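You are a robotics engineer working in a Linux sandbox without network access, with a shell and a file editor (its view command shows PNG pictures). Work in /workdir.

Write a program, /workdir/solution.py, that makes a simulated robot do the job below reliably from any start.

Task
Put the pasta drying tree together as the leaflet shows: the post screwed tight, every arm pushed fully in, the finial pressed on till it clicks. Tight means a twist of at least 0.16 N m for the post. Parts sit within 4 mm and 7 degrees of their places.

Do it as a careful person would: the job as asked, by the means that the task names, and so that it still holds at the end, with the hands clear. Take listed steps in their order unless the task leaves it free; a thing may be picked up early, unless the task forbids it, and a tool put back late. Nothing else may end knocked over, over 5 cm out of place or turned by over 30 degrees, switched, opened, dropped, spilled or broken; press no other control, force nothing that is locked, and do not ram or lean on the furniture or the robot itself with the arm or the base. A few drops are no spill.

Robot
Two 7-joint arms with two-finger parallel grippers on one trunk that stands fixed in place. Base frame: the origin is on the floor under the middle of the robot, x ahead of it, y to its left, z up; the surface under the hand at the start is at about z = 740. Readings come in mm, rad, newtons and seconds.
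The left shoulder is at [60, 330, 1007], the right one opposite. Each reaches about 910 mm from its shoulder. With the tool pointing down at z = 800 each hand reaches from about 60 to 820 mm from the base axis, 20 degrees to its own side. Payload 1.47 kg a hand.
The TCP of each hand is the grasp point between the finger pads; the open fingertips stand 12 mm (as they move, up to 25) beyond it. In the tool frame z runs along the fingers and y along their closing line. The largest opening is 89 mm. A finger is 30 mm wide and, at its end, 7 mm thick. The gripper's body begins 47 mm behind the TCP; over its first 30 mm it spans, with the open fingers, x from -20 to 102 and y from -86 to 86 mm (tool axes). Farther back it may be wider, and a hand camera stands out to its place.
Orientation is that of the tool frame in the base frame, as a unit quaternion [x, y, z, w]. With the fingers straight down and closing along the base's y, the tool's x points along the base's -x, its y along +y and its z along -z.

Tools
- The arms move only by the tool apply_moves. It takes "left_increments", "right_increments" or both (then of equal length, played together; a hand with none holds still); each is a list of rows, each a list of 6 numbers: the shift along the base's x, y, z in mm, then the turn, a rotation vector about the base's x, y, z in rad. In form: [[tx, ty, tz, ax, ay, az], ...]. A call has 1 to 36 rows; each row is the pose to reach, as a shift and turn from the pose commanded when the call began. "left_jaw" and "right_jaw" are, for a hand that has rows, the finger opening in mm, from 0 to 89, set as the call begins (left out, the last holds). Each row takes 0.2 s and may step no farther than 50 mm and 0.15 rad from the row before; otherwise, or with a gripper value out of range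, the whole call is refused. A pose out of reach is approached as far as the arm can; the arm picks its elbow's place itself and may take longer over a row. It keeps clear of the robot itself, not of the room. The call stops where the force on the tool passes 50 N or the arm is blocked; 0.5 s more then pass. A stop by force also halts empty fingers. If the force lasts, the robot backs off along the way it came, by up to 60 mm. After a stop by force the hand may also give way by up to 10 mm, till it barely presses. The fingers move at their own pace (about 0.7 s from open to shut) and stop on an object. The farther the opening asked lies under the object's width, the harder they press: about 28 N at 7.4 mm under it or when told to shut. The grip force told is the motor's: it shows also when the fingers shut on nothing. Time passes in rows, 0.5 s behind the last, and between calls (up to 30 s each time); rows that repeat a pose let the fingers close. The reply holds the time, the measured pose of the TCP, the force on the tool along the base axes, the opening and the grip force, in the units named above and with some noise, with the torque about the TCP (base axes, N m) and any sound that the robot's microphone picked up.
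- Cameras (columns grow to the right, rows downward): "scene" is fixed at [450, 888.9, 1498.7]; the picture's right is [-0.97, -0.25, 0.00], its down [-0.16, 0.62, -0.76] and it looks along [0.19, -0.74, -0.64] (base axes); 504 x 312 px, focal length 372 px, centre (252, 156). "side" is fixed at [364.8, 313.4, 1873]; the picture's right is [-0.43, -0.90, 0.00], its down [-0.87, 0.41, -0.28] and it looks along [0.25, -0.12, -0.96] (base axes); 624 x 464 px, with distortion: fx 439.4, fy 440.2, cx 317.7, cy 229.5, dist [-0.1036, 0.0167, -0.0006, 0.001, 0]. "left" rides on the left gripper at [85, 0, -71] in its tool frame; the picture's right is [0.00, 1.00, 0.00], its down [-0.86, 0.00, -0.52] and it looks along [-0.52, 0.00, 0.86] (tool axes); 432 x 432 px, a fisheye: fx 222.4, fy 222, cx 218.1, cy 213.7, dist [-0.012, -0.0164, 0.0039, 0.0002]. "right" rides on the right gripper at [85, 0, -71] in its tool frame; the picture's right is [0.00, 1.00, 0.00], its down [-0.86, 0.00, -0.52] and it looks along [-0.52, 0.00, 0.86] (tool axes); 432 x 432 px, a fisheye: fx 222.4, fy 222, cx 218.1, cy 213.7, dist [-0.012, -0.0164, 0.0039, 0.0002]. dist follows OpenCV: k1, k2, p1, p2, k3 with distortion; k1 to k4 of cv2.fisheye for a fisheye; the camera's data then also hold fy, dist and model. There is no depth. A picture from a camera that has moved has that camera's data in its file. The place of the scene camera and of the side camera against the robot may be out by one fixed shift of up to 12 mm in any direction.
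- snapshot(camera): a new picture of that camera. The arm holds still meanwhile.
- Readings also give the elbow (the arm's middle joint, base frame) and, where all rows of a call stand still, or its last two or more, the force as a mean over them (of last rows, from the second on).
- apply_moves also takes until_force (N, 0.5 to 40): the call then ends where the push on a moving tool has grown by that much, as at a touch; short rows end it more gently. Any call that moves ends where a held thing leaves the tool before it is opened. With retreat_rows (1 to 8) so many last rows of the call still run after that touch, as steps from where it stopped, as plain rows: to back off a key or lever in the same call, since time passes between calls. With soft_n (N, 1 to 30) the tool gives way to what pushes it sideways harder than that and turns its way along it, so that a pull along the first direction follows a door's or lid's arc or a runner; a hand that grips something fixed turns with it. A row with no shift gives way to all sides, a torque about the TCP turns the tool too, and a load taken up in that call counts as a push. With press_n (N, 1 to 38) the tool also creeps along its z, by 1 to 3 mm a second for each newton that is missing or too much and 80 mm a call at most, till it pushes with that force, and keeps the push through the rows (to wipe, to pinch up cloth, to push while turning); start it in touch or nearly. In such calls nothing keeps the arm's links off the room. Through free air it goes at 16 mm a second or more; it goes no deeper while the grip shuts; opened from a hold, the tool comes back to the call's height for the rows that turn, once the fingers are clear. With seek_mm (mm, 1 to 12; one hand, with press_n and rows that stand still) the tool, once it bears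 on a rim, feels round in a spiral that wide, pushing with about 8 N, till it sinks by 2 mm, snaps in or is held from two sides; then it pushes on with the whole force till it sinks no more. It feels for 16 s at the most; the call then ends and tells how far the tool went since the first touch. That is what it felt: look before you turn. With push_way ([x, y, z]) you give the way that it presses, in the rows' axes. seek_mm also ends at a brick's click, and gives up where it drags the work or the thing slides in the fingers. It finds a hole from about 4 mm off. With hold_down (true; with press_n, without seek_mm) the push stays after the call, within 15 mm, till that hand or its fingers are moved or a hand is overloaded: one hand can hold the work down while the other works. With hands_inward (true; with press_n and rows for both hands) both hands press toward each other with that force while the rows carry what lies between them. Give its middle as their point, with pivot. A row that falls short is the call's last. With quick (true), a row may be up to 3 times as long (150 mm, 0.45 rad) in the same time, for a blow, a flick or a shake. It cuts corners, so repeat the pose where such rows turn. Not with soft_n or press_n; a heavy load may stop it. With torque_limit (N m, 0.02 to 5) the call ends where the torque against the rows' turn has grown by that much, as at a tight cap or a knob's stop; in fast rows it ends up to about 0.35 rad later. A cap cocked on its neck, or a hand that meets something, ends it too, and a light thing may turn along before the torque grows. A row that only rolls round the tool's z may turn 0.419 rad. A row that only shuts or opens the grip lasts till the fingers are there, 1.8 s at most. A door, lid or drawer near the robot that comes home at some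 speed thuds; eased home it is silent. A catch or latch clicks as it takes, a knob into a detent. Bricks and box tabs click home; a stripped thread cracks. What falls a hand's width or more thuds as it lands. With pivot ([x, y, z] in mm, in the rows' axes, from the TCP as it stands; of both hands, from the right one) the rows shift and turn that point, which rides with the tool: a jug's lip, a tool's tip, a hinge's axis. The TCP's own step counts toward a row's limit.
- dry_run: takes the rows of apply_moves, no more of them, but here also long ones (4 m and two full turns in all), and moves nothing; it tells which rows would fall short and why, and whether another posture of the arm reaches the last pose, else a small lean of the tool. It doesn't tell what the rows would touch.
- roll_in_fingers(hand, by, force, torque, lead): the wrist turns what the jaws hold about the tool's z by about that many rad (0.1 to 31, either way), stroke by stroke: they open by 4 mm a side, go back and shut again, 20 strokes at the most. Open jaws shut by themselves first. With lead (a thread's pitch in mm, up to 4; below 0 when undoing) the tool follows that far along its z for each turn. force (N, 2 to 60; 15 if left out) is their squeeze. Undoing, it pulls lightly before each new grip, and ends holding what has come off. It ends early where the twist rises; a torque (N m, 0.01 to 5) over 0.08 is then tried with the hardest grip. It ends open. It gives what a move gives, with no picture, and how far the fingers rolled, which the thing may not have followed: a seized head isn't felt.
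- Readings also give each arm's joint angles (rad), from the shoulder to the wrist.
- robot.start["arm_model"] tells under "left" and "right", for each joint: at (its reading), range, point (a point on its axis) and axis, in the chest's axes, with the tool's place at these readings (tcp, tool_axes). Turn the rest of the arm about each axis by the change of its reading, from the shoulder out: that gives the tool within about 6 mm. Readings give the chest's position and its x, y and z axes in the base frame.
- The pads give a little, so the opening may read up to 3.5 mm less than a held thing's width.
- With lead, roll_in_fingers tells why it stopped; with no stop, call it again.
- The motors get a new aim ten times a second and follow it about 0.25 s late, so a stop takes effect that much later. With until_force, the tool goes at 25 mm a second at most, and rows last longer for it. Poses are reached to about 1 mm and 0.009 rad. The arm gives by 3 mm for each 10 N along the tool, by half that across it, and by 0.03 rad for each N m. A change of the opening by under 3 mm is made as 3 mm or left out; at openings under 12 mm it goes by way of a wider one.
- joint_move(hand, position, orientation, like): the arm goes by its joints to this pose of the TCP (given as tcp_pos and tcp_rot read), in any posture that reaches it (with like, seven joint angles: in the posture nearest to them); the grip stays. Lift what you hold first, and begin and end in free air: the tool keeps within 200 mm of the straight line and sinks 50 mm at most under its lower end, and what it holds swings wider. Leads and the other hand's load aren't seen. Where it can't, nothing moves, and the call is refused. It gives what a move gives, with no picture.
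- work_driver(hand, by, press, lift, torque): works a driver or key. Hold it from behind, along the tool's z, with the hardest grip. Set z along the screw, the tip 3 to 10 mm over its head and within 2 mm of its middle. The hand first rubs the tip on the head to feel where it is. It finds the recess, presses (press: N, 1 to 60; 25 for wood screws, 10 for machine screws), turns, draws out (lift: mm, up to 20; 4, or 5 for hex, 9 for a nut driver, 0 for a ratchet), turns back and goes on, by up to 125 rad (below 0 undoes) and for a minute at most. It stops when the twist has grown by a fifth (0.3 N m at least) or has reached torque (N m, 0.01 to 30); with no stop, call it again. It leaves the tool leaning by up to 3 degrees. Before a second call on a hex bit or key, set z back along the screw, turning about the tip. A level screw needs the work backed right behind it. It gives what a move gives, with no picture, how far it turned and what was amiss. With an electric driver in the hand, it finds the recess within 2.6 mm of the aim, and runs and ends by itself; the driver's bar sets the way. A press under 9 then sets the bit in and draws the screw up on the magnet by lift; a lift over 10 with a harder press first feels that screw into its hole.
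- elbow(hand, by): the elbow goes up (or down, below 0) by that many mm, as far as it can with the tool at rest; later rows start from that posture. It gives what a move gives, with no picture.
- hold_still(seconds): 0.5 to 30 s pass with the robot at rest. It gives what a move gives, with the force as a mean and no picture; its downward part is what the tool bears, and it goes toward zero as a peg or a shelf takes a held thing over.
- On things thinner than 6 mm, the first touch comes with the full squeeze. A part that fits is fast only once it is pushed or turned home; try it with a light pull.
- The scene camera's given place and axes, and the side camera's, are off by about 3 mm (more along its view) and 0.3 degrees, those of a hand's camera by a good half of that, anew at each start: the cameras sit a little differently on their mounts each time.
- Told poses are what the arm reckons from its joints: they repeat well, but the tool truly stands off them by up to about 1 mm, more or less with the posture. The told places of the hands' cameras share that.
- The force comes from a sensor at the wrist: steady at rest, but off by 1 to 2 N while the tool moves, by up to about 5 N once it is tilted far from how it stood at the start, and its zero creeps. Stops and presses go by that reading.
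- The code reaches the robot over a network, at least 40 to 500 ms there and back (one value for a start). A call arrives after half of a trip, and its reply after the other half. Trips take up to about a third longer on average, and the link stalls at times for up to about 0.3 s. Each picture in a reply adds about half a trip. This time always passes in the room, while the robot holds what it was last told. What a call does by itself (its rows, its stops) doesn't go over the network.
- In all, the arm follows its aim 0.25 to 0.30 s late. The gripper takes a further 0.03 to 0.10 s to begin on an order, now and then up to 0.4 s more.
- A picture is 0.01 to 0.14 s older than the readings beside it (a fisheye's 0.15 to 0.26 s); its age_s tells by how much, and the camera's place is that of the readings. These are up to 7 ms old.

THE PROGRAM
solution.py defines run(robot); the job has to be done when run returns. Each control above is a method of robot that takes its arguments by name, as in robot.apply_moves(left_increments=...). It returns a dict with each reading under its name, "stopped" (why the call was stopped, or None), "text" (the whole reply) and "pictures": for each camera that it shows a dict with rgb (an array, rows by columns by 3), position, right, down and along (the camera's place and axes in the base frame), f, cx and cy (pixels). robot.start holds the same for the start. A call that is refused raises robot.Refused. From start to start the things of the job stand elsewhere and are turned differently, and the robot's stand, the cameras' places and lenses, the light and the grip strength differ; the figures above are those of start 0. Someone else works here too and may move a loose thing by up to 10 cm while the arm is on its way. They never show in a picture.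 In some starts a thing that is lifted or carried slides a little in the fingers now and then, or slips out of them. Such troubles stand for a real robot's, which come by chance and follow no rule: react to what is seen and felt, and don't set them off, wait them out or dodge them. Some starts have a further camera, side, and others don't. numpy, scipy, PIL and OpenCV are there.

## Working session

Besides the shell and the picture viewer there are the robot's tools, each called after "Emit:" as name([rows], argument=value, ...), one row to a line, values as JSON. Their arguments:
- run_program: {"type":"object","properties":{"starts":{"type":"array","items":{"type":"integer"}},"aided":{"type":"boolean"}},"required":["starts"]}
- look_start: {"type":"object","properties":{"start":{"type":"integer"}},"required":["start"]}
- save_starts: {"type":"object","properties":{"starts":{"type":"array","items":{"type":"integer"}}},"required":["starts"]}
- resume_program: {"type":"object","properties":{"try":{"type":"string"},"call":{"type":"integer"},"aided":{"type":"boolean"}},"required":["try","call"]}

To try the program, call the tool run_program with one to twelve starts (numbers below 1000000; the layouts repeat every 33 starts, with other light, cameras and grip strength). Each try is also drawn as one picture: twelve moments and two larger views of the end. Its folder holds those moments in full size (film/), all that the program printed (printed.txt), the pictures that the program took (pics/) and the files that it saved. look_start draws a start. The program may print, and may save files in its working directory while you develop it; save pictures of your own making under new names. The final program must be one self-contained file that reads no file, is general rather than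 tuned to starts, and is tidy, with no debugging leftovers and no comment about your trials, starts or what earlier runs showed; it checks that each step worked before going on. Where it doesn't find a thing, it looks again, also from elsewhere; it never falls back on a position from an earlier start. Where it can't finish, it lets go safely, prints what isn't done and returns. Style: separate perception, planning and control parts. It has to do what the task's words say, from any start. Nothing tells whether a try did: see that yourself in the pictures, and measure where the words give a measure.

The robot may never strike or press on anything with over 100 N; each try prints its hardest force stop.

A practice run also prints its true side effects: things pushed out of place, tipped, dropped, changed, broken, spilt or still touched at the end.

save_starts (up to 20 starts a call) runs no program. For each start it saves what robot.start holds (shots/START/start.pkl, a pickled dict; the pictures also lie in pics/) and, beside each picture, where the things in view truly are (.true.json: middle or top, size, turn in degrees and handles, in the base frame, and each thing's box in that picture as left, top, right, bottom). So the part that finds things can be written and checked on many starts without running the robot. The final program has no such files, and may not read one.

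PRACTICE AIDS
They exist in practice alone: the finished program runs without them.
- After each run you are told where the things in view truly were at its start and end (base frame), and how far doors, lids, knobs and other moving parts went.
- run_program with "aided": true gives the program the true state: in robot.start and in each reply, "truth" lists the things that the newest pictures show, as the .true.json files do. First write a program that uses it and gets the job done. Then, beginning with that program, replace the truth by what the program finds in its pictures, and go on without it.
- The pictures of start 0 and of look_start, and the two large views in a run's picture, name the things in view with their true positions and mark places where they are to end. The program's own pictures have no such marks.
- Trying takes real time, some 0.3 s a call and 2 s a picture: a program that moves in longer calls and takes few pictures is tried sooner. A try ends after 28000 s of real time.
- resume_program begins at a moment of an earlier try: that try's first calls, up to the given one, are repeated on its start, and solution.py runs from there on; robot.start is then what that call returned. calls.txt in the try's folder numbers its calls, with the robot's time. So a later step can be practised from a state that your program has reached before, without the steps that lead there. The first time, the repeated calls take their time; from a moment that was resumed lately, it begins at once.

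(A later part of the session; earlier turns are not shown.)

```bash
cd /workdir && cat dev/hooks.py && cat dev/mock.py && cat dev/common.py dev/rec.py dev/replay.py
```

```text
# dev hooks: log, record, replay.  /workdir/dev/resume.json = {"try":..., "call":...} replays that try's replies first
import pickle as _pk, json as _js, os as _os, time as _tm, traceback as _tb, functools as _ft
np.set_printoptions(precision=1, suppress=True, linewidth=220)
_T={}; _N=[0]; _clock=[0]
import builtins as _bi
_LOG=[None]
def _L(*a):
    if _LOG[0] is None: _LOG[0]=open(_T.get('logfile','log.txt'),'w')
    _bi.print(f'[{_N[0]} {_clock[0]:.0f}]',*a,flush=True,file=_LOG[0])
def print(*a,**k):
    _L('>>>',*a)
    if not str(a[0]).startswith('Arm '): _bi.print(*a,**k)
class _Rec:
    def __init__(s,robot,replay=None,upto=None):
        s.r=robot; s.old=[]; s.f=open('rec.pkl','wb') if robot else None
        s.Refused=robot.Refused if robot else type('Refused',(Exception,),{})
        if replay:
            with open(f'/workdir/runs/{replay}/rec.pkl','rb') as f:
                try:
                    while True: s.old.append(_pk.load(f))
                except EOFError: pass
            s.start=s.old.pop(0)
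            if upto is not None: s.old=[o for o in s.old if o[3]<=upto]
        else: s.start=robot.start
        if s.f: _pk.dump(s.start,s.f)
        s.note(s.start)
    def note(s,r):
        _clock[0]=r.get('clock',_clock[0])
        if r.get('truth'): _T['all']=r['truth']
    def __getattr__(s,name):
        def call(**k):
            if s.old:
                n0,k0,r,_N[0]=s.old.pop(0)
                if n0!=name: raise SystemExit(f'replay diverged at {_N[0]}: {n0} vs {name}')
            elif s.r is None: raise SystemExit('replay ended')
            else:
                try: r=getattr(s.r,name)(**k); _N[0]+=1
                except s.Refused as e: r=str(e)
            if s.f: _pk.dump((name,k,r,_N[0]),s.f); s.f.flush()
            if isinstance(r,str): _L('REFUSED',name,r,{a:np.array(b) for a,b in k.items() if 'incr' not in a}); raise s.Refused(r)
            s.note(r)
            h=k.get('hand') or k.get('camera') or ('left' if 'left_increments' in k else 'right')
            if name=='snapshot': _L('  snap',h); _T['pic']=r['pictures'][h]
            else: _L(' ',h[0].upper(),'J' if name=='joint_move' else len(k[h+'_increments']),np.array(r[h+'_tcp_pos']),'F',np.array(r[h+'_contact_force']),'Tz',r[h+'_ft_torque'][2],'w',r[h+'_gripper_width'],*[f'{a[:6]}={b}' for a,b in k.items() if a in('until_force','press_n','seek_mm','torque_limit')],'STOP '+r['stopped'][:70] if r['stopped'] else '','HEARD '+str(r['heard']) if r.get('heard') else '',
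                *(['Jerr',np.abs(np.array(r[h+'_joint angles'])-k['like']).max().round(2)] if name=='joint_move' else []))
            return r
        return call
_NAME={'base':'round tree base','post':'post','head':'drilled head','finial':'ball finial','arm':'dowel arm'}
def _err(shape,pose):
    c=pose.point(19 if shape is BASE else shape.length/2); C=[np.array(t['centre']) for t in _T.get('all',[]) if t['name']==_NAME[shape.name]]
    return '' if not C else 'ERR '+str(min((c-x for x in C),key=length))
def _wrap(owner,name,after):
    f=owner[name] if isinstance(owner,dict) else getattr(owner,name)
    def g(*a,**k):
        r=f(*a,**k); after(r,*a,**k); return r
    owner.__setitem__(name,g) if isinstance(owner,dict) else setattr(owner,name,staticmethod(g) if isinstance(owner.__dict__[name],staticmethod) else g)
_quiet=[0]
def _fp(r,views,shape,pose,ways,pivot=None):
    if _T.get('show'): _T['show'](_N[0],views,shape,pose,r)
    if not _quiet[0]: _L('    fit',shape.name,'share %.2f'%r[1],'moved',r[0].foot-pose.foot,'turn %.1f'%np.degrees(length(r[0].axis-pose.axis)),'at',r[0].foot,_err(shape,r[0]))
_wrap(globals(),'fit_part',_fp)
_find=find_parts
def find_parts(views,shape,spots,height,lying,count=1):
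    _quiet[0]+=1; r=_find(views,shape,spots,height,lying,count); _quiet[0]-=1
    _L('    find',shape.name,round(height),*[f'| {s:.2f} {p.point(shape.length/2)[:2]} {_err(shape,p)}' for s,p in r]); return r
_wrap(globals(),'fit_hole',lambda r,v,p,k,h:_L('    hole',k,'turn %.1f rise %.1f share %.2f'%(np.degrees(r[0]-h),r[1],r[2])))
_wrap(globals(),'find_hole_pattern',lambda r,*a:_L('    pattern %.0f margin %.2f'%(np.degrees(r[0]),r[1]),[t['yaw']+180 for t in _T.get('all',[]) if 'head' in t['name']]))
_wrap(globals(),'find_mount_error',lambda r,*a:_L('    mount',r[0],'%.2f'%r[1]))
_wrap(globals(),'find_table_edges',lambda r,*a:_L('    edges',np.array(r)))
_wrap(globals(),'find_leaflet',lambda r,*a:_L('    leaflet',r))
_wrap(globals(),'find_arm_pattern',lambda r,v,w:_L('    armpattern %.0f was %.0f'%(np.degrees(r[0]),np.degrees(w.hole_heading)%360),r[1]))
_wrap(globals(),'plan_site',lambda r,w,s:_L('site',w.base.pose.foot,'->',r[0],[p.shape.name for p in r[1]],r[2]))
_wrap(Eyes,'protrusion',lambda r,s,v,a:_L('    protrusion',a.hole,r and round(r,1)))
_wrap(Eyes,'score',lambda r,s,v,p:r<0.7 and _L('    score',p.shape.name,'%.2f'%r))
_wrap(Job,'push_in',lambda r,h,*a:_L('    short %.1f'%r,h.part.shape.name))
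def _before(owner,name,say):
    f=getattr(owner,name)
    def g(*a,**k): _L(*say(*a,**k)); return f(*a,**k)
    setattr(owner,name,g)
_before(Job,'close_on',lambda s,g,drag=None:('GRASP',g.hand.side,g.part.shape.name,g.part.middle,'tilt',g.hold.tilt,'drop',g.hold.drop,'sense',g.hold.sense,'cost %.1f'%g.cost))
for _n in('take_stock','stand_post','screw_post','fit_head','fit_arm','fit_finial','finish','tighten','shift'): _before(Job,_n,lambda s,*a,_n=_n,**k:('==',_n))
_run=run
def run(robot):
    cfg=_js.load(open('/workdir/dev/resume.json')) if 'arm_model' not in robot.start else {}
    _run(_Rec(robot,cfg.get('try'),cfg.get('call')))
from common import *
LAY=pickle.load(open('/workdir/dev/layouts.pkl','rb'))
class Refused(Exception): pass
class O:
    def __init__(s,sh,pose): s.shape,s.pose,s.on,s.by=sh,pose,None,None
class Mock:
    Refused=Refused
    def __init__(m,s,log=False,move=None,drop=None):
        d=start(s); m.d=d; L=LAY[s%33]; m.L=L; m.log=log; m.t=0; m.n=0; m.npic=0; m.warn={}; m.rng=np.random.default_rng(s); m.move=move; m.drop=drop; m.grips=0
        m.obj=[O(NAMES[n],Pose(f,a)) for n,f,a,y in L['obj']]; g=lambda sh:[o for o in m.obj if o.shape is sh][0]
        m.base,m.post,m.head,m.fin=g(BASE),g(POST),g(HEAD),g(FINIAL); m.yaw=np.radians([y for n,f,a,y in L['obj'] if 'head' in n][0]+180); m.screw=0
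        m.arm={h:Arm(d,h) for h in SIDES}; m.q={h:np.array(d[h+'_joint angles'],float) for h in SIDES}; m.w={h:88.7 for h in SIDES}; m.has={h:None for h in SIDES}; m.tq={h:0 for h in SIDES}; m.braced=False
        m.cam={}
        for h in SIDES:
            P=d['pictures'][h]; R,p=tool(d,h); m.cam[h]=(np.array([P[k] for k in('right','down','along')])@R,R.T@(np.array(P['position'])-p))
        m.rests=[o.pose for o in m.obj if o.shape is DOWEL]
        m.start={**d,**m.read(),'pictures':{c:m.render(c) for c in('left','right')}|{c:None for c in('scene','side')}}
    def pose(m,h): R,p=m.arm[h].forward(m.q[h][None])[:2]; return R[0],p[0]
    def read(m,stopped=None,**k):
        r={'stopped':stopped,'clock':m.t,**k}
        for h in SIDES:
            R,p=m.pose(h); r.update({h+'_tcp_pos':p,h+'_tcp_rot':Rotation.from_matrix(R).as_quat(),h+'_joint angles':m.q[h].copy(),h+'_gripper_width':m.w[h],h+'_contact_force':np.zeros(3),h+'_ft_torque':m.tq[h]*UP})
        return r
    def render(m,c):
        P=dict(m.d['pictures'][c])
        if c in SIDES:
            R,p=m.pose(c); A=m.cam[c][0]@R.T; P.update(right=A[0],down=A[1],along=A[2],position=p+R@m.cam[c][1])
        H,W=P['rgb'].shape[:2]; P['rgb']=np.full((H,W,3),(90,115,85),np.uint8); v=View(P); u=(np.stack(np.meshgrid(np.arange(W),np.arange(H)),-1)-v.centre)/v.focal; r=length(u)+1e-9
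        ray=(np.dstack([u*(np.sin(r*(1+.012*r*r+.012*r**4))/r)[...,None],np.cos(r*(1+.012*r*r+.012*r**4))]) if v.fisheye else np.dstack([u,np.ones((H,W))]))@v.axes
        t=(TABLE-v.position[2])/np.minimum(ray[...,2],-1e-3); G=v.position+ray*t[...,None]; fr,wall,sl=m.L['edges']
        im=P['rgb'].copy(); im[(G[...,0]<fr)|(abs(G[...,1])>700)]=(60,45,45); im[G[...,0]>wall]=(190,185,170)
        polys=[]
        def add(cloud,col,bias=0):
            if ((cloud-v.position)@v.axes[2]).max()>0: polys.append((length(cloud.mean(0)-v.position)+bias,v.project(v.outline(cloud)),col))
        if m.L['leaf']:
            e,hd=m.L['leaf']; s=level(hd+np.pi/2)*210; up=LEAFLET_LEAN*level(hd)+265*UP
            add(np.array([e+a*s+b*up for a in np.linspace(-1,1,9) for b in np.linspace(0,1,9)]),(225,222,205),2000)
        for o in m.obj:
            for cl in o.shape.clouds(o.pose): add(cl,(90,50,30) if o.shape is HEAD else (200,155,95),900 if o.shape is BASE else 0)
        hd=m.head.pose; dh=min(length(cl.mean(0)-v.position) for cl in HEAD.clouds(hd)[:1])
        if m.head.on:
            for z,a in zip(HOLE_HEIGHTS,HOLE_ANGLES+m.yaw):
                ar=np.linspace(0,6.28,24); M,N=head_surface(hd,a+np.arcsin(6.5*np.cos(ar)/21),z+6.5*np.sin(ar))
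                if (unit(v.position-M)*N).sum(-1).min()>0: polys.append((dh-0.1,v.project(M),(25,15,10)))
        for h in SIDES:
            R,p=m.pose(h); tip,i=fingertip(m.w[h]),m.w[h]/2+.35
            for sg in(1,-1): add(np.array(list(itertools.product((-15,15),(sg*i,sg*(i+7)),(tip-40,tip))))@R.T+p,(22,22,22),-30)
        for _,pl,col in sorted(polys,key=lambda x:-x[0]): cv2.fillPoly(im,[np.round(pl*16).astype(np.int32)],col,cv2.LINE_8,4)
        P['rgb']=np.clip(cv2.GaussianBlur(im,(0,0),0.8)+m.rng.normal(0,2,im.shape),0,255).astype(np.uint8); return P
    def snapshot(m,camera):
        m.npic+=1; P=m.render(camera); m.lastpic=P; return m.read(pictures={camera:P})
    def w_(m,k,v=None):
        if k not in m.warn: m.warn[k]=(m.n,v); m.log and print('   WARN',k,v)
    def tree(m):
        c=m.base.pose.foot
        if m.post.on: m.post.pose=Pose(at_height(c,BASE_TOP+max(0,5-m.screw/6.283*1.25)),UP)
        if m.head.on: m.head.pose=Pose(at_height(c,SHOULDER),UP)
        if m.fin.on: m.fin.pose=Pose(at_height(c,HEAD_TOP),UP)
        for o in m.obj:
            if o.shape is DOWEL and o.on:
                u=level(m.yaw+HOLE_ANGLES[o.on-1]); o.pose=Pose(at_height(c,SHOULDER+HOLE_HEIGHTS[o.on-1])+u*o.r,unit(u-0.033*UP))
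    def setq(m,h,q):
        R0,p0=m.pose(h); m.q[h]=q; R,p=m.pose(h); o=m.has[h]; a=turn_vector(R@R0.T)[2]
        if (q<m.arm[h].low-0.15).any() or (q>m.arm[h].high+0.15).any(): m.w_('joint limit '+h,q)
        if o is m.base: o.pose=o.pose.shifted((p-p0)*(1,1,0))
        elif o is m.post and o.on: m.screw=min(m.screw-a,8*np.pi); m.tq[h]=-0.3 if m.screw>=8*np.pi and m.braced and a<-0.01 else 0
        elif o is m.head and o.on: m.yaw+=a
        elif o and o.shape is DOWEL and o.on: o.r=max(ARM_START,o.r+(p-p0)@o.pose.axis)
        elif o: o.pose=o.by.moved(R,p)
        m.tree()
        if m.move and o is None:
            t=m.move[0](m)
            if length(t.pose.point(t.shape.length/2)-p)<m.move[1]:
                for _ in range(200):
                    c=t.pose.shifted(level(m.rng.uniform(0,6.3))*m.rng.uniform(40,100)); B=part_balls(t.shape,c) if t.shape is not BASE else np.array([[*c.point(13),95]])
                    if c.foot[0]>m.L['edges'][0]+60 and all(so.gap(B).min()>10 for x in m.obj if x is not t for so in Part(x.shape,x.pose).solids(0)): t.pose=c; break
                m.move=None
        if m.drop and o and not o.on and m.grips==m.drop and p[2]>m.zg+60 and o is not m.base:
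            c=o.pose.point(o.shape.length/2); u=level(m.rng.uniform(0,6.3))
            for k in range(200):
                q_=Pose(at_height(c+m.rng.normal(0,10+k,3),TABLE+o.shape.radius)-u*o.shape.length/2,u)
                if q_.foot[0]>m.L['edges'][0]+60 and all(so.gap(part_balls(o.shape,q_)).min()>8 for x in m.obj if x is not o for so in Part(x.shape,x.pose).solids(0)) and all(length(r.point(80)-q_.point(o.shape.length/2))>130 for r in m.rests): break
            o.pose=q_; m.has[h]=None; m.w[h]=0; m.drop=None
        B=m.arm[h].balls(q[None],hand_balls(m.w[h]))[0]; ot='left' if h=='right' else 'right'; B2=m.arm[ot].balls(m.q[ot][None],hand_balls(m.w[ot]))[0]
        g=(cdist(B[:,:3],B2[:,:3])-B[:,3:]-B2[:,3]).min()
        if g<5: m.w_('arm-arm',round(g))
        if (B[:,2]-B[:,3]).min()<TABLE-.5: m.w_('table')
        Bh=part_balls(o.shape,o.pose)-(0,0,0,0.25*o.shape.radius) if o and not o.on and o is not m.base else None
        for x in m.obj:
            if x is m.has[h] or length(x.pose.foot-p)>600: continue
            so=Part(x.shape,x.pose).solids(0); g=min(s.gap(B).min() for s in so)
            if g<-1.5: m.w_(f'{h} hits {x.shape.name}',round(g))
            if Bh is not None and not(x.on or x is m.base) and min(s.gap(Bh).min() for s in so)<-1: m.w_(f'held {o.shape.name} hits {x.shape.name}')
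    def tip(m,o): return min((o.pose,o.pose.reversed(160)),key=lambda q:length((q.foot-m.base.pose.foot)[:2]))
    def contact(m,h):
        o=m.has[h]; R,p=m.pose(h); c=m.base.pose.foot
        if o is None:
            if m.w[h]>5: return False
            f=p+R@(-15,0,25); f2=p+R@(0,0,25)
            if length((f-c)[:2])<89 and f[2]<=BASE_TOP: m.braced=True; return True
            return bool(m.post.on) and length((f2-c)[:2])<10 and f2[2]<=m.post.pose.foot[2]+134
        if o.shape is DOWEL and m.head.on and o.pose.foot[2]>880:
            q=m.tip(o); d=q.foot-c; r=d@unit(q.axis*(1,1,0))
            if r>21: return False
            k=np.argmin(abs(q.foot[2]-SHOULDER-HOLE_HEIGHTS)); u=level(m.yaw+HOLE_ANGLES[k]); e=np.hypot(q.foot[2]-SHOULDER-HOLE_HEIGHTS[k],np.cross(u,d)[2])
            if r>19: m.err=e
            if e>2 and not o.on: m.w_(f'rim {k}',round(e,1)); return True
            return r<=ARM_START
        for t,z,dp,tol in((m.post,771,7,1.5),(m.head,SHOULDER,24,3),(m.fin,HEAD_TOP+1,9,2)):
            e=length((o.pose.foot-c)[:2])
            if o is t and e<20:
                if e>tol and o.pose.foot[2]<=z+dp: m.w_('rim '+o.shape.name,round(e,1)); return True
                return o.pose.foot[2]<=z
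        return np.vstack(o.shape.clouds(o.pose))[:,2].min()<=(754 if o.shape is DOWEL else TABLE)
    def jaw(m,h,w):
        R,p=m.pose(h); o=m.has[h]; c=m.base.pose.foot
        if w>m.w[h]:
            m.w[h]=w; m.has[h]=None; m.tq[h]=0
            if o and not o.on and o is not m.base:
                if o.shape is DOWEL and o.pose.foot[2]>880:
                    q=m.tip(o); o.on=1+int(np.argmin(abs(q.foot[2]-SHOULDER-HOLE_HEIGHTS))); o.r=(q.foot-c)@q.axis
                elif length((o.pose.foot-c)[:2])<4: o.on=1
                else:
                    low=np.vstack(o.shape.clouds(o.pose))[:,2].min()-(754 if o.shape is DOWEL else TABLE)
                    if low>1.5: m.w_('dropped '+o.shape.name,low)
                m.tree()
            return
        if o: return
        for x in m.obj:
            al=np.arange(0,38 if x is m.base else x.shape.length,1.); Q=x.pose.seen_from(R,p); P=Q.point(al); rad=np.where(al>26,4.,0) if x is m.base else x.shape.radius_at(al)
            ok=(abs(P[:,0])<15)&(P[:,2]<fingertip(2*rad.max()))&(P[:,2]>-20)&(abs(P[:,1])+rad<m.w[h]/2+.5)&(rad>0)
            if ok.any() and 2*rad[ok].max()>w:
                i=np.flatnonzero(ok)[ok.sum()//2]; m.w[h]=2*rad[ok].max()-.4; m.has[h]=x
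                if not x.on and x is not m.base: a=unit(Q.axis*(1,0,1)); x.by=Pose(P[i]*(1,0,1)-al[i]*a,a); x.pose=x.by.moved(R,p); m.grips+=1; m.zg=p[2]
                return
        m.w[h]=w
    def apply_moves(m,**k):
        h='left' if 'left_increments' in k else 'right'; rows=np.array(k[h+'_increments']); m.n+=1; m.t+=0.6+.2*len(rows); R0,p0=m.pose(h); stopped=None; ex={}
        st=np.diff(np.vstack([np.zeros(6),rows]),axis=0); roll=not rows[:,:5].any()
        if len(rows)>36 or length(st[:,:3]).max()>50 or length(st[:,3:]).max()>(0.419 if roll else 0.15): raise Refused('row too long')
        if h+'_jaw' in k: m.jaw(h,k[h+'_jaw'])
        if m.has[h] is None and not k.get('hold_down') and m.w[h]<5: m.braced=False
        if 'seek_mm' in k: o=m.has[h]; rows=np.array([[*(m.base.pose.foot-o.pose.foot)[:2],-z,0,0,0] for z in np.arange(0,30,.5)])
        elif 'press_n' in k:
            rows=np.array([[*(np.array(k['push_way'])*z),0,0,0] for z in np.arange(0,30,.5)])
            if m.has[h] is m.fin: ex['heard']='snap'
        elif 'until_force' in k: rows=np.outer(np.linspace(0,1,int(length(rows[-1,:3])/(0.6 if m.has[h] or m.w[h]<5 else 8))+2)[1:],rows[-1])
        for r in rows if rows.any() else ():
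            q,ok=m.arm[h].solve(m.q[h][None],(turn(r[3:])@R0)[None],(p0+r[:3])[None],1)
            for _ in range(6):
                R,p=m.arm[h].forward(q)[:2]
                if length(p[0]-p0-r[:3])<0.05: break
                q=m.arm[h].solve(q,(turn(r[3:])@R0)[None],(p0+r[:3]+(p0+r[:3]-p[0])/(length(p0+r[:3]-p[0])+1e-9)*1.6*0)[None],2)[0] if length(p[0]-p0-r[:3])>1.6 else m.fine(h,q,turn(r[3:])@R0,p0+r[:3])
            m.setq(h,q[0])
            if ('until_force' in k or 'press_n' in k) and m.contact(h): stopped='force' if 'until_force' in k else None; break
            if 'torque_limit' in k and m.tq[h]: stopped='torque'; break
        if m.log: print(m.n,h,'move',len(rows),m.pose(h)[1],round(m.w[h],1),{a:b for a,b in k.items() if 'incr' not in a},stopped)
        return m.read(stopped,**ex)
    def fine(m,h,q,R,p):
        r,x,P,A=m.arm[h].forward(q); e=np.r_[(p-x[0])/300,turn_vector(R@r[0].T)]; J=np.hstack([np.cross(A[0],x[0]-P[0])/300,A[0]]).T
        return q+np.linalg.lstsq(J,e,rcond=1e-3)[0]
    def joint_move(m,hand,position,orientation,like):
        m.n+=1; q0=m.q[hand]; q1=np.array(like); m.t+=.6+abs(q1-q0).max()/.8
        for q in np.linspace(q0,q1,int(abs(q1-q0).max()*12)+2)[1:]: m.setq(hand,q)
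        if m.log: print(m.n,hand,'joint',np.array(position),q1)
        return m.read()
    def ok(m): return m.post.on and m.screw>=8*np.pi and m.head.on and m.fin.on and sorted(o.on or 0 for o in m.obj if o.shape is DOWEL)==list(range(1,9)) and max(o.r for o in m.obj if o.shape is DOWEL)<ARM_START+2
if __name__=='__main__':
    import io,contextlib,traceback
    log='-v' in sys.argv; opt=dict(a.split('=') for a in sys.argv[1:] if '=' in a)
    for s in [int(a) for a in sys.argv[1:] if a.isdigit()]:
        mv=(lambda m:getattr(m,opt['move']),130) if 'move' in opt else None
        m=Mock(s,log,mv,int(opt.get('drop',0))); t0=time.time(); out=io.StringIO()
        try:
            with contextlib.redirect_stdout(sys.stdout if log else out): S.run(m)
        except Exception: traceback.print_exc()
        msgs=[l for l in out.getvalue().split('\n') if l and not l.startswith(('Arm ','The '))]
        print(s,'OK' if m.ok() else 'FAIL',f'sim {m.t:.0f}s calls {m.n} pics {m.npic} cpu {time.time()-t0:.0f}s grips {m.grips}',m.warn,list(dict.fromkeys(msgs)),flush=True)
import os,sys,json,pickle,glob,time
import numpy as np
from PIL import Image
np.set_printoptions(precision=2,suppress=True,linewidth=200)
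import types
S=types.ModuleType('S'); sys.modules['S']=S
for f in sorted(glob.glob('/workdir/src/[a-e]_*.py')): exec(compile(open(f).read(),f,'exec'),S.__dict__)
globals().update({k:v for k,v in S.__dict__.items() if not k.startswith('__')})
def start(s): return pickle.load(open(f'/workdir/shots/{s}/start.pkl','rb'))
def things(s):
    T={}
    for f in sorted(glob.glob(f'/workdir/shots/{s}/pics/*.true.json')):
        for t in json.load(open(f))['things']: T[(t['name'],tuple(t['centre']))]=t
    return list(T.values())
def tool(d,h): return Rotation.from_quat(d[h+'_tcp_rot']).as_matrix(),np.array(d[h+'_tcp_pos'],float)
def pic(f):
    f=f.replace('.png',''); p=json.load(open(f+'.json')); p['rgb']=np.array(Image.open(f+'.png').convert('RGB')); return p
NAMES={'round tree base':BASE,'post':POST,'drilled head':HEAD,'ball finial':FINIAL,'dowel arm':DOWEL}
def tpose(t):
    sh=NAMES[t['name']]; c=np.array(t['centre'],float)
    if t['tilt']<10 and sh is not DOWEL: return Pose(at_height(c,t['foot_top_z'][0]),UP)
    a=level(np.radians(t['yaw'])); return Pose(c-a*sh.length/2,a)
def overlay(rgb,v,items,size=120,sc=3,gain=1.3,at=None):
    im=cv2.resize(np.clip(rgb*gain,0,255).astype(np.uint8),None,fx=sc,fy=sc,interpolation=cv2.INTER_CUBIC)
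    for (shp,q,col) in items:
        P,N=v.contour(shp.clouds(q))
        for u in v.project(P): cv2.circle(im,tuple(((u+.5)*sc-.5).round().astype(int).tolist()),1,col,-1)
    if size is None: return im
    shp,q,_=items[0]; c=(v.project(q.point(shp.length/2) if at is None else at)*sc).astype(int); h=size*sc//2
    im=np.pad(im,((h,h),(h,h),(0,0))); c=np.clip(c,0,[im.shape[1]-2*h,im.shape[0]-2*h]); return im[c[1]:c[1]+2*h,c[0]:c[0]+2*h]
def sheet(ims,nc,out='/workdir/v/m.png'):
    h=max(i.shape[0] for i in ims); w=max(i.shape[1] for i in ims); M=np.zeros((h*((len(ims)+nc-1)//nc),w*nc,3),np.uint8)
    for k,i in enumerate(ims): M[k//nc*h:k//nc*h+i.shape[0],k%nc*w:k%nc*w+i.shape[1]]=i
    Image.fromarray(M).save(out)
def handview(d,h,P=None):
    P=P or d['pictures'][h]; R,p=tool(d,h); e,sh=find_mount_error([(P,R,p,88.7)])
    v=View(P,R@e); v.hide_balls(place_balls(np.vstack([finger_balls(88.7),BODY_BALLS]),R,p)); return v
from common import *
def load(run):
    L=[]
    with open(f'/workdir/runs/{run}/rec.pkl','rb') as f:
        try:
            while True: L.append(pickle.load(f))
        except EOFError: pass
    return L[0],L[1:]
def states(run):
    s,L=load(run); st=dict(s)
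    for name,k,r,n in L:
        if isinstance(r,dict): st={**st,**r}; yield name,k,st,n
# python3 replay.py RUN n1 n2 ... : replays with the run's own solution.py and draws the fits made after those calls
import sys,types,cv2,numpy as np
from common import overlay,sheet
run=sys.argv[1]; want=[int(a) for a in sys.argv[2:] if a.isdigit()]; opt=dict(a.split('=') for a in sys.argv[2:] if '=' in a)
src=open(f'/workdir/runs/{run}/solution.py').read().split('exec(compile(open("/workdir/dev/hooks.py")')[0]
M=types.ModuleType('M'); sys.modules['M']=M; exec(compile(src,'sol','exec'),M.__dict__); exec(compile(open('/workdir/dev/hooks.py').read(),'hooks','exec'),M.__dict__)
M._T['logfile']='/tmp/replay.log'; ims=[]; keep=[]
def show(n,views,shape,pose,r):
    if n in want and (shape.name==opt.get('shape',shape.name)) and not M._quiet[0]:
        v=views[0]; rgb=M._T['pic']['rgb']*(0.45+0.55*v.clear[...,None]); keep.append((n,v,shape,pose,r))
        ims.append(overlay(rgb,v,[(shape,r[0],(0,255,0)),(shape,pose,(255,0,255))],int(opt.get('size',200)),int(opt.get('sc',2)),at=r[0].point(float(opt['at'])) if 'at' in opt else None))
M._T['show']=show
job=None
try:
    job=M.Job(M._Rec(None,run,max(want))); job.work()
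except SystemExit as e: print(e)
if ims: sheet(ims,int(opt.get('nc',4)))
```

```bash
cd /workdir && ls runs runs/019_start5 | head -50; for s in 5 9 15; do f=runs/019_start$s/printed.txt; echo "== $s"; wc -l $f; done; awk '/== fit_finial/{p=1} p' runs/019_start5/printed.txt | cut -c1-190 | head -90
```

```text
runs:
003_start0
004_start9
005_start9
006_start9
007_start9
008_start9
009_start9
010_start9
011_start9
012_start9
013_start9
014_start9
015_start9
016_start9
017_start9
018_start15
018_start2
018_start32
019_start0
019_start15
019_start5
019_start9

runs/019_start5:
calls.txt
film
film.png
pics
printed.txt
rec.pkl
solution.py
== 5
719 runs/019_start5/printed.txt
== 9
871 runs/019_start9/printed.txt
== 15
853 runs/019_start15/printed.txt
[446 676] == fit_finial
[447 677]   L 1 [ 553.9   -7.3 1039.3] F [ 0.  -0.1 -0.6] Tz 0.01 w 60.0  
[448 678]   L 3 [ 554.4   -7.6 1084.2] F [ 0.2 -0.1 -0.8] Tz 0.01 w 60.0  
[448 678] GRASP right finial [ 717.1 -186.4  758. ] tilt 15 drop 11 sense 0 cost 0.9
[449 681]   L J [ 353.8  290.7 1145.3] F [-0.2 -0.2 -0.8] Tz 0.03 w 60.0   Jerr 0.01
[450 682]   R J [ 514.8 -163.4 1117.2] F [0.  0.4 0.2] Tz -0.01 w 29.6   Jerr 0.04
[451 684]   R J [ 720.7 -199.6  842.5] F [-0.1  0.5  0.5] Tz 0.0 w 29.6   Jerr 0.02
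[452 686]   R 1 [ 720.6 -198.6  842.3] F [0.  0.3 0.1] Tz 0.0 w 55.6  
[453 686]   R 2 [ 720.2 -198.1  826.8] F [-0.1  0.3  0.2] Tz -0.01 w 55.6  
[454 686]   snap right
[454 686]     fit finial share 0.62 moved [-2.3  2.4  0. ] turn 0.0 at [ 714.8 -184.   740. ] ERR [-0.2  2.   0. ]
[454 686]     find finial 758 | 1.60 [ 714.8 -184. ] ERR [-0.2  2.   0. ]
[455 688]   R 2 [ 717.7 -194.5  826.9] F [0.  0.3 0.2] Tz -0.01 w 55.6  
[456 691]   R 12 [ 715.9 -188.2  776.3] F [0.1 0.2 0.2] Tz 0.0 w 55.6 until_=5  
[457 692]   R 1 [ 715.8 -188.2  776.4] F [0.1 0.3 0.4] Tz 0.0 w 31.6  
[458 693]   R 2 [ 716.  -188.1  794.4] F [-0.2  0.1 -0.1] Tz -0.01 w 31.6  
[459 694]   R 4 [ 720.8 -198.9  842.2] F [ 0.   0.2 -0.1] Tz -0.01 w 31.6  
[460 696]   R J [ 767.3 -299.6 1103.3] F [-0.3  0.5  0. ] Tz -0.05 w 31.6   Jerr 0.03
[461 698]   R J [ 555.   -11.4 1112.7] F [-0.3  0.1  0.1] Tz -0.02 w 31.6   Jerr 0.0
[462 698]   snap right
[462 698]     fit base share 1.00 moved [-0.6  0.3  0. ] turn 0.0 at [553.8  -7.3 740. ] ERR [0.8 1.7 0. ]
[463 699]   R 2 [ 555.6  -11.6 1111.7] F [ 0.1  0.3 -0.1] Tz 0.0 w 31.6  
[464 699]   snap right
[464 699]     fit finial share 0.59 moved [ 0.6 -2.1  1.7] turn 0.0 at [ 555.1   -9.5 1077. ] ERR [ 0.1 -0.5  1. ]
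[464 699]     fit head share 0.64 moved [-0.2 -0.8  0. ] turn 0.0 at [553.6  -8.  876. ] ERR [0.6 1.  0. ]
[465 700]   R 3 [ 553.8   -9.7 1087.4] F [0.  0.2 0. ] Tz 0.0 w 31.6  
[466 701]   R 2 [ 554.6  -11.2 1086.2] F [0.  0.3 0.1] Tz -0.01 w 31.6  
[467 702]   R 2 [ 553.8   -9.6 1086.3] F [0.  0.2 0.1] Tz -0.01 w 31.6  
[468 704]   R 12 [ 554.3   -9.8 1082.8] F [-0.1  0.1  0.3] Tz 0.0 w 31.6 until_=4 STOP stopped in row 7 (right hand): the force on the tool changed by as muc 
[468 704]     short 10.0 finial
[469 705]   R 1 [ 554.2   -9.8 1090.1] F [ 0.1  0.3 -0.2] Tz 0.0 w 31.6  
[470 706]   R 2 [ 553.4   -9.6 1111.2] F [ 0.1  0.2 -0.1] Tz -0.01 w 31.6  
[471 706]   snap right
[471 706]     fit finial share 1.00 moved [ 0.1  0.1 -0. ] turn 0.0 at [ 553.    -7.4 1076.4] ERR [-0.1  0.6  1.4]
[471 706]     fit head share 0.93 moved [ 0.3 -0.1  0. ] turn 0.0 at [553.9  -8.1 876. ] ERR [0.9 0.9 0. ]
[472 707]   R 3 [ 554.7  -10.7 1087. ] F [0.1 0.2 0.1] Tz 0.0 w 31.6  
[473 708]   R 2 [ 554.7  -10.7 1087.1] F [0.1 0.3 0. ] Tz 0.0 w 31.6  
[474 709]   R 2 [ 553.9  -10.1 1085.9] F [0.  0.3 0. ] Tz 0.0 w 31.6  
[475 711]   R 12 [ 554.1   -9.6 1083.1] F [-0.1  0.   0.3] Tz 0.0 w 31.6 until_=4 STOP stopped in row 5 (right hand): the force on the tool changed by as muc 
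[475 711]     short 10.3 finial
[476 712]   R 1 [ 554.3   -9.6 1090.7] F [ 0.1  0.3 -0.1] Tz 0.0 w 31.6  
[477 713]   R 2 [ 553.8  -10.5 1110.9] F [0.  0.3 0. ] Tz -0.01 w 31.6  
[478 713]   snap right
[478 713]     fit finial share 1.00 moved [ 0.  -0.   0.1] turn 0.0 at [ 553.4   -8.3 1076.2] ERR [ 0.4 -0.3  1.2]
[478 713]     fit head share 0.61 moved [-0.2 -0.2  0. ] turn 0.0 at [553.8  -8.3 876. ] ERR [ 0.8 -0.3  0. ]
[479 714]   R 3 [ 554.3  -10.8 1086.6] F [0.1 0.2 0. ] Tz 0.0 w 31.6  
[480 716]   R 12 [ 554.5  -10.5 1082.2] F [ 0.   0.2 -0.1] Tz 0.0 w 31.6 until_=4 STOP stopped in row 6 (right hand): the force on the tool changed by as muc 
[480 716]     short 9.5 finial
[481 717]   R 1 [ 554.3  -10.4 1090.1] F [0.1 0.4 0.1] Tz 0.0 w 31.6  
Setback: the finial does not go onto its pin.
[481 717] == take_stock
[482 718]   R 3 [ 555.3  -11.1 1114. ] F [ 0.   0.2 -0.1] Tz -0.01 w 31.6  
[483 721]   R J [ 353.8 -290.3 1145.1] F [-0.1  0.4  0.5] Tz -0.04 w 31.6   Jerr 0.01
[484 721]   snap left
[485 721]   snap right
[485 721]     armpattern 16 was 18 [0.2 0.3 0.3 0.4 0.3 0.1 0.2 0.5]
[485 721] == fit_finial
[486 724]   R J [ 552.4   -8.9 1110.8] F [0.  0.3 0.3] Tz -0.02 w 31.6   Jerr 0.06
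[487 724]   snap right
[487 724]     fit base share 1.00 moved [ 0.4 -0.5  0. ] turn 0.0 at [554.2  -8.7 740. ] ERR [1.2 0.3 0. ]
[488 725]   R 2 [ 551.4   -9.9 1110.4] F [0.  0.3 0.1] Tz -0.02 w 31.6  
[489 725]   snap right
[489 725]     fit finial share 0.00 moved [0.1 0.1 0. ] turn 0.0 at [ 553.3   -9.  1075.8] ERR [0.4 0.1 1.8]
Setback: the finial is not seen as it should sit in the fingers.
[489 725] == take_stock
[490 726]   R 2 [ 552.8   -9.2 1111.5] F [-0.1  0.3  0.2] Tz -0.02 w 31.6  
[491 728]   R J [ 353.7 -290.8 1145.4] F [0.1 0.4 0.5] Tz -0.05 w 31.6   Jerr 0.01
[492 728]   snap left
[493 728]   snap right
[493 728]     armpattern 16 was 18 [0.2 0.4 0.3 0.4 0.4 0.1 0.2 0.5]
[494 731]   R J [ 438.  -219.   849.1] F [0.5 0.1 0.5] Tz -0.03 w 31.6   Jerr 0.03
[495 732]   R 4 [ 438.8 -218.9  803.4] F [0.2 0.3 0.3] Tz -0.03 w 31.6  
[496 735]   R 17 [ 438.  -218.5  776.3] F [0.3 0.2 0.8] Tz -0.02 w 31.6 until_=3 STOP stopped in row 11 (right hand): the force on the tool changed by as mu 
[497 736]   R 1 [ 438.  -218.6  776.3] F [0.2 0.2 0.5] Tz -0.03 w 50.0  
[498 738]   R 4 [ 432.9 -215.6  822.5] F [0.1 0.3 0.3] Tz -0.04 w 50.0  
[498 738] == fit_finial
[498 738] GRASP right finial [ 440. -220.  758.] tilt 0 drop 11 sense 0 cost 0.9
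[499 740]   R J [ 437.5 -221.7  896.2] F [0.  0.2 0.2] Tz -0.02 w 50.0   Jerr 0.02
[500 741]   R J [ 439.5 -220.3  839.1] F [ 0.   0.2 -0.1] Tz -0.01 w 50.0   Jerr 0.02
[501 742]   R 1 [ 440.6 -219.9  839.9] F [0.2 0.2 0.2] Tz -0.02 w 56.0  
[502 743]   R 2 [ 439.3 -220.4  823.4] F [0.3 0.2 0.3] Tz -0.01 w 56.0  
[503 743]   snap right
[503 743]     fit finial share 0.81 moved [-0.6  0.3  0. ] turn 0.0 at [ 439.4 -219.7  740. ] ERR [0.4 0.3 0. ]
[504 744]   R 2 [ 439.7 -219.5  823.4] F [0.2 0.2 0.3] Tz -0.01 w 56.0  
[505 745]   R 2 [ 439.5 -219.5  823.3] F [0.2 0.1 0.3] Tz -0.02 w 56.0  
[506 748]   R 11 [ 439.3 -219.7  773.7] F [0.3 0.3 0.4] Tz -0.01 w 56.0 until_=5  
[507 749]   R 1 [ 439.2 -219.7  773.8] F [0.2 0.2 0.4] Tz -0.02 w 31.2  
[508 750]   R 2 [ 439.1 -219.8  792.1] F [ 0.2  0.1 -0.1] Tz -0.02 w 31.2  
[509 752]   R 4 [ 440.4 -220.2  839.9] F [ 0.4  0.2 -0.1] Tz -0.03 w 31.2  
[510 754]   R J [ 550.4 -428.9 1155.6] F [0.1 0.1 0.2] Tz -0.02 w 31.2   Jerr 0.13
```

```bash
cd /workdir && cat dev/t_fin.py; ls exp; for d in runs/0{10,11,12,13,14,15,16,17,18}*; do echo $d; grep -il "finial" $d/printed.txt; done 2>/dev/null
```

```text
from rec import *
V=[]
for run in ('019_start5','019_start9','019_start15','019_start0'):
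  s,_=load(run); err={}
  for name,k,r,n in states(run):
    if name=='snapshot':
        h=k['camera']; P=r['pictures'][h]; R,p=tool(r,h)
        if h not in err: err[h]=find_mount_error([(P,R,p,88.7),(s['pictures'][h],*tool(s,h),88.7)])[0]
        for t in r.get('truth',[]):
            c=np.array(t['centre'])
            if 'finial' in t['name'] and c[2]<760 and length(c-P['position'])<270:
                v=View(P,R@err[h]); v.hide_balls(place_balls(np.vstack([finger_balls(min(89,r[h+'_gripper_width'])),BODY_BALLS]),R,p))
                u=v.project(c)
                if v.read('pale',u[None])[1][0] and v.read('pale',u[None])[0][0]>.5: V.append((v,Pose(at_height(c,TABLE),UP),P['rgb']))
print(len(V))
def model(rf,hf,c,low):
    return Shape("finial","pale",[(0,rf),(hf,rf)],[(c-(low if a<np.pi/2 else 36-c)*np.cos(a),16*np.sin(a)) for a in np.linspace(0.7,np.pi,12)])
def cost(sh,show=False):
    tot=[];ims=[]
    for v,q,rgb in V:
        q2,share=fit_resting([v],sh,q); pts,nr=v.contour(sh.clouds(q2)); o,f,s=v.edges('pale edge',pts,nr,3,0.06); o=o[f]
        tot.append(np.minimum(np.abs(o-np.median(o)),1.5).mean())
        if show: print(share,q2.foot-q.foot,np.median(o)); ims.append(overlay(rgb,v,[(sh,q2,(255,0,255))],70,4))
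    if show: sheet(ims,5)
    return np.mean(tot)
res=sorted((cost(model(*x)),x) for x in itertools.product((14.5,15,15.5,16),(4,6),(23,24,25,26),(13,15)))
for r in res[:8]: print(r)
print(cost(FINIAL)); cost(model(*res[0][1]),True)
cam.py
e1.py
e10.py
e11.py
e12.py
e13.py
e14.py
e2.py
e3.py
e4.py
e5.py
e6.py
e7.py
e8.py
e9.py
kin.py
last_experiment.py
lib0.py
lib1.py
runs/010_start9
runs/011_start9
runs/012_start9
runs/013_start9
runs/014_start9
runs/015_start9
runs/016_start9
runs/016_start9/printed.txt
runs/017_start9
runs/018_start15
runs/018_start2
runs/018_start32
```

```bash
cd /workdir && awk '/== fit_finial/{p=1} p' runs/019_start5/printed.txt | cut -c1-170 | tail -n +91 | grep -E "short|until_=4|press|fit (head|finial)|Setback" ; echo; awk '/== fit_finial/{p=1} p' runs/019_start9/printed.txt | cut -c1-150 | grep -E "short|until_=4|press|fit (head|finial)|Setback"; echo; cut -c1-220 runs/016_start9/printed.txt | tail -40; cat exp/e14.py | head -60
```

```text
[514 757]     fit finial share 0.46 moved [-0.6  0.5  1.2] turn 0.0 at [ 552.8  -10.3 1077.5] ERR [-0.2  0.7  1.5]
Setback: the finial is not seen as it should sit in the fingers.
[522 765]     fit finial share 0.50 moved [-0.7 -0.1  1.1] turn 0.0 at [ 553.5   -8.7 1078.9] ERR [-0.5 -0.7  0.9]
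[522 765]     fit head share 0.79 moved [-0.1  0.2  0. ] turn 0.0 at [553.9  -8.4 876. ] ERR [ 0.9 -0.4  0. ]
[524 768]   R 12 [ 553.9   -8.8 1079.7] F [0.  0.1 0.2] Tz -0.02 w 31.2 until_=4 STOP stopped in row 6 (right hand): the force on the tool changed by as muc 
[524 768]     short 9.0 finial
[527 770]     fit finial share 0.54 moved [ 0.5  0.2 -0.4] turn 0.0 at [ 554.2   -8.5 1076.2] ERR [ 0.1 -0.4  1.2]
[527 770]     fit head share 0.74 moved [-0.  -0.1  0. ] turn 0.0 at [553.9  -8.5 876. ] ERR [ 0.9 -0.5  0. ]
[531 776]   R 12 [ 553.7   -8.6 1073.4] F [0.1 0.  1.2] Tz -0.02 w 31.2 until_=4 STOP stopped in row 11 (right hand): the force on the tool changed by as mu 
[531 776]     short 2.2 finial
[532 778]   R 5 [ 553.8   -8.6 1073. ] F [-0.8 -0.2  9.3] Tz -0.02 w 31.2 press_=10  
[533 780]   R 5 [ 554.    -8.3 1072.1] F [-1.6 -0.9 13.1] Tz -0.02 w 31.2 press_=14  HEARD snap

[634 977]     fit finial share 0.63 moved [-2.3  1.2  0. ] turn 0.0 at [431.2 -87.6 740. ] ERR [0.2 1.4 0. ]
[648 995]     fit finial share 0.58 moved [ 0.  -1.6  1.7] turn 0.0 at [ 477.5   81.7 1077.2] ERR [ 0.4 -0.3  1.2]
[648 995]     fit head share 0.88 moved [0.3 0.6 0. ] turn 0.0 at [478.7  83.7 876. ] ERR [-0.3  0.7  0. ]
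[651 999]   R 12 [ 479.1   81.  1083.9] F [-0.3  0.5 -0.6] Tz -0.01 w 31.3 until_=4 STOP stopped in row 6 (right hand): the force on the tool changed 
[651 999]     short 10.0 finial
[654 1001]     fit finial share 0.57 moved [-0.  -0.   0.5] turn 0.0 at [ 477.8   83.3 1076.8] ERR [-0.  -0.7  1.8]
[654 1001]     fit head share 0.83 moved [0.2 0.  0. ] turn 0.0 at [479.   83.7 876. ] ERR [-0.   0.7  0. ]
[656 1004]   R 12 [ 479.5   81.4 1084.2] F [-0.4  0.5 -0.1] Tz -0.01 w 31.3 until_=4 STOP stopped in row 6 (right hand): the force on the tool changed
[656 1004]     short 10.8 finial
[659 1006]     fit finial share 0.54 moved [-0.   0.6  0.5] turn 0.0 at [ 479.    84.5 1077.5] ERR [-0.   0.5  2.5]
[659 1006]     fit head share 0.81 moved [-0.2  0.   0. ] turn 0.0 at [478.7  83.7 876. ] ERR [-0.3  0.7  0. ]
[661 1010]   R 12 [ 478.9   80.1 1076.7] F [-0.3  0.4  0. ] Tz -0.02 w 31.3 until_=4 STOP stopped in row 10 (right hand): the force on the tool change
[661 1010]     short 3.9 finial
[662 1012]   R 5 [ 479.3   80.4 1075.5] F [-2.  -0.8  9.4] Tz 0.0 w 31.3 press_=10  HEARD snap

plan [ 0.61  0.03 -0.03  2.28  0.    0.83  0.4 ]
right jm [431. -89. 878.] err [-0.3  0.3 -0.3] [0.384, 0.033, 0.194, 2.279, -0.012, 0.834, 0.408] None 204.9
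right go [431. -89. 808.] err [0.  0.3 0.7] 0.0 F [0.0, 0.2, -0.4] T [-0.03, 0.01, 0.0] w 69.9 0.0 stop None t 206.4
right go [431. -89. 808.] err [0.1 0.3 0.9] 0.0 F [0.0, 0.3, -0.4] T [-0.03, 0.0, 0.0] w 69.9 0.0 stop None t 207.8
right go [431. -89. 770.] err [ 0.2 -0.1  1. ] 0.0 F [0.1, 0.2, -0.5] T [0.0, 0.02, -0.01] w 60.0 0.2 stop None t 209.1
[431. -89. 758.]
right go [431. -89. 770.] err [ 0.1 -0.3  0.7] 0.0 F [0.0, 0.1, -0.4] T [0.0, 0.01, -0.01] w 31.3 27.5 stop None t 211.4
right go [ 431.  -89. 1098.] err [ 0.2 -0.3  0.7] 0.002 F [0.0, 0.1, -0.4] T [-0.01, 0.0, 0.0] w 31.3 28.2 stop None t 214.4
   T ball finial [431.0, -89.0, 1086.0] -113.0 0 [1068.0, 1104.0]
right go [ 476.5   79.  1091. ] err [ 0.4 -0.1  0.1] 0.0069 F [0.1, 0.3, -0.7] T [-0.02, 0.02, 0.01] w 31.3 27.6 stop None t 216.6
   T drilled head [476.0, 79.0, 962.0] -47.0 0 [876.0, 1048.0]
   T ball finial [477.0, 79.0, 1078.0] -113.0 0 [1060.0, 1096.0]
plan [-1.23  0.83  1.08  2.28  1.04  1.25 -2.52]
left jm [476.   169.32 948.62] err [ 0.6  -0.92  0.18] [-1.229, 0.831, 1.077, 2.278, 1.047, 1.248, -2.522] None 219.7
right go [ 476.5   79.  1061. ] err [ 0.3 -0.2  8.9] 0.0049 F [-0.1, -0.2, -0.5] T [0.03, 0.03, 0.01] w 31.3 27.7 stop stopped in row 1 (right hand): the force on the tool changed by as much as was asked; the commanded p
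clock: 221.7 | left_tcp_pos: [476.3, 168.2, 948.6] | left_contact_force: [0.9, 0.2, -0.5] | left_ft_torque: [-0.08, -0.04, -0.16] | left_gripper_width: 88.8 | left_finger_force: 0.1 | right_tcp_pos: [476.8, 78.8, 1069.9]
   T drilled head [476.0, 79.0, 962.0] -47.0 0 [876.0, 1048.0]
   T ball finial [477.0, 79.0, 1057.0] -113.0 0 [1039.0, 1075.0]
clock: 223.7 | right_tcp_pos: [476.7, 79.1, 1069.7] | right_contact_force: [-0.4, -0.7, 4.8] | right_mean force: [-0.35, -0.62, 4.21] | right_ft_torque: [-0.02, 0.08, 0.01] | right_gripper_width: 31.3 | right_finger_forc
  keys ['stopped', 'text', 'clock', 'truth', 'pictures']
   T drilled head [476.0, 79.0, 962.0] -47.0 0 [876.0, 1048.0]
   T ball finial [477.0, 79.0, 1057.0] -113.0 0 [1039.0, 1075.0]
clock: 225.7 | right_tcp_pos: [476.7, 78.9, 1068.5] | right_contact_force: [-0.8, -1.4, 9.1] | right_mean force: [-0.66, -0.91, 8.47] | right_ft_torque: [-0.09, 0.11, 0.01] | right_gripper_width: 31.3 | right_finger_forc
  keys ['stopped', 'text', 'clock', 'heard', 'truth', 'pictures']
   T drilled head [477.0, 79.0, 962.0] -47.0 0 [876.0, 1048.0]
   T ball finial [477.0, 79.0, 1056.0] -113.0 0 [1038.0, 1074.0]
clock: 227.6 | right_tcp_pos: [477.1, 79.5, 1068.8] | right_contact_force: [-1.3, -2.2, 15.3] | right_mean force: [-1.22, -2.09, 13.68] | right_ft_torque: [-0.14, 0.1, 0.0] | right_gripper_width: 31.3 | right_finger_forc
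  keys ['stopped', 'text', 'clock', 'truth', 'pictures']
   T drilled head [477.0, 80.0, 962.0] -47.0 0 [876.0, 1048.0]
   T ball finial [477.0, 80.0, 1056.0] -113.0 0 [1038.0, 1074.0]
clock: 229.6 | right_tcp_pos: [476.7, 79.2, 1068.6] | right_contact_force: [-1.5, -1.4, 19.2] | right_mean force: [-1.57, -1.59, 18.17] | right_ft_torque: [-0.13, 0.08, -0.01] | right_gripper_width: 31.3 | right_finger_f
  keys ['stopped', 'text', 'clock', 'truth', 'pictures']
   T drilled head [477.0, 79.0, 962.0] -47.0 0 [876.0, 1048.0]
   T ball finial [477.0, 79.0, 1056.0] -113.0 0 [1038.0, 1074.0]
def run(robot):
    b=mkbot(robot); h='right'; t0=time.time()
    def T(s): print('   real',s,round(time.time()-t0,1))
    r=robot.start
    for hand,y in (('left',200),('right',-200)):
        R=tilted_up(0,np.radians(31)); jgo(b,hand,np.array([400,y,1250])-R@CAM_P,R); T('jm')
    b.call('hold_still',seconds=0.5); T('hold')
    b.snap('left'); T('snap'); b.snap('right'); T('snap'); r=robot.snapshot(camera='scene'); T('scene')
    B=np.array([t['centre'] for t in r['truth'] if 'base' in t['name']][0],float); B[2]=766
    R=tilted_up(np.radians(30),np.radians(0))
    jgo(b,h,B+[0,0,150],R); b.go(h,B+[0,0,28],jaw=30,hold=2); b.snap(h); b.go(h,jaw=0,hold=5)
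    b.go(h,B+[-100,0,28],step=15,hold=2); b.go(h,B+[-120,-20,28],step=15,hold=2); T('drag'); b.snap(h)
    b.go(h,jaw=30,hold=3); b.go(h,B+[-120,-20,150])
```

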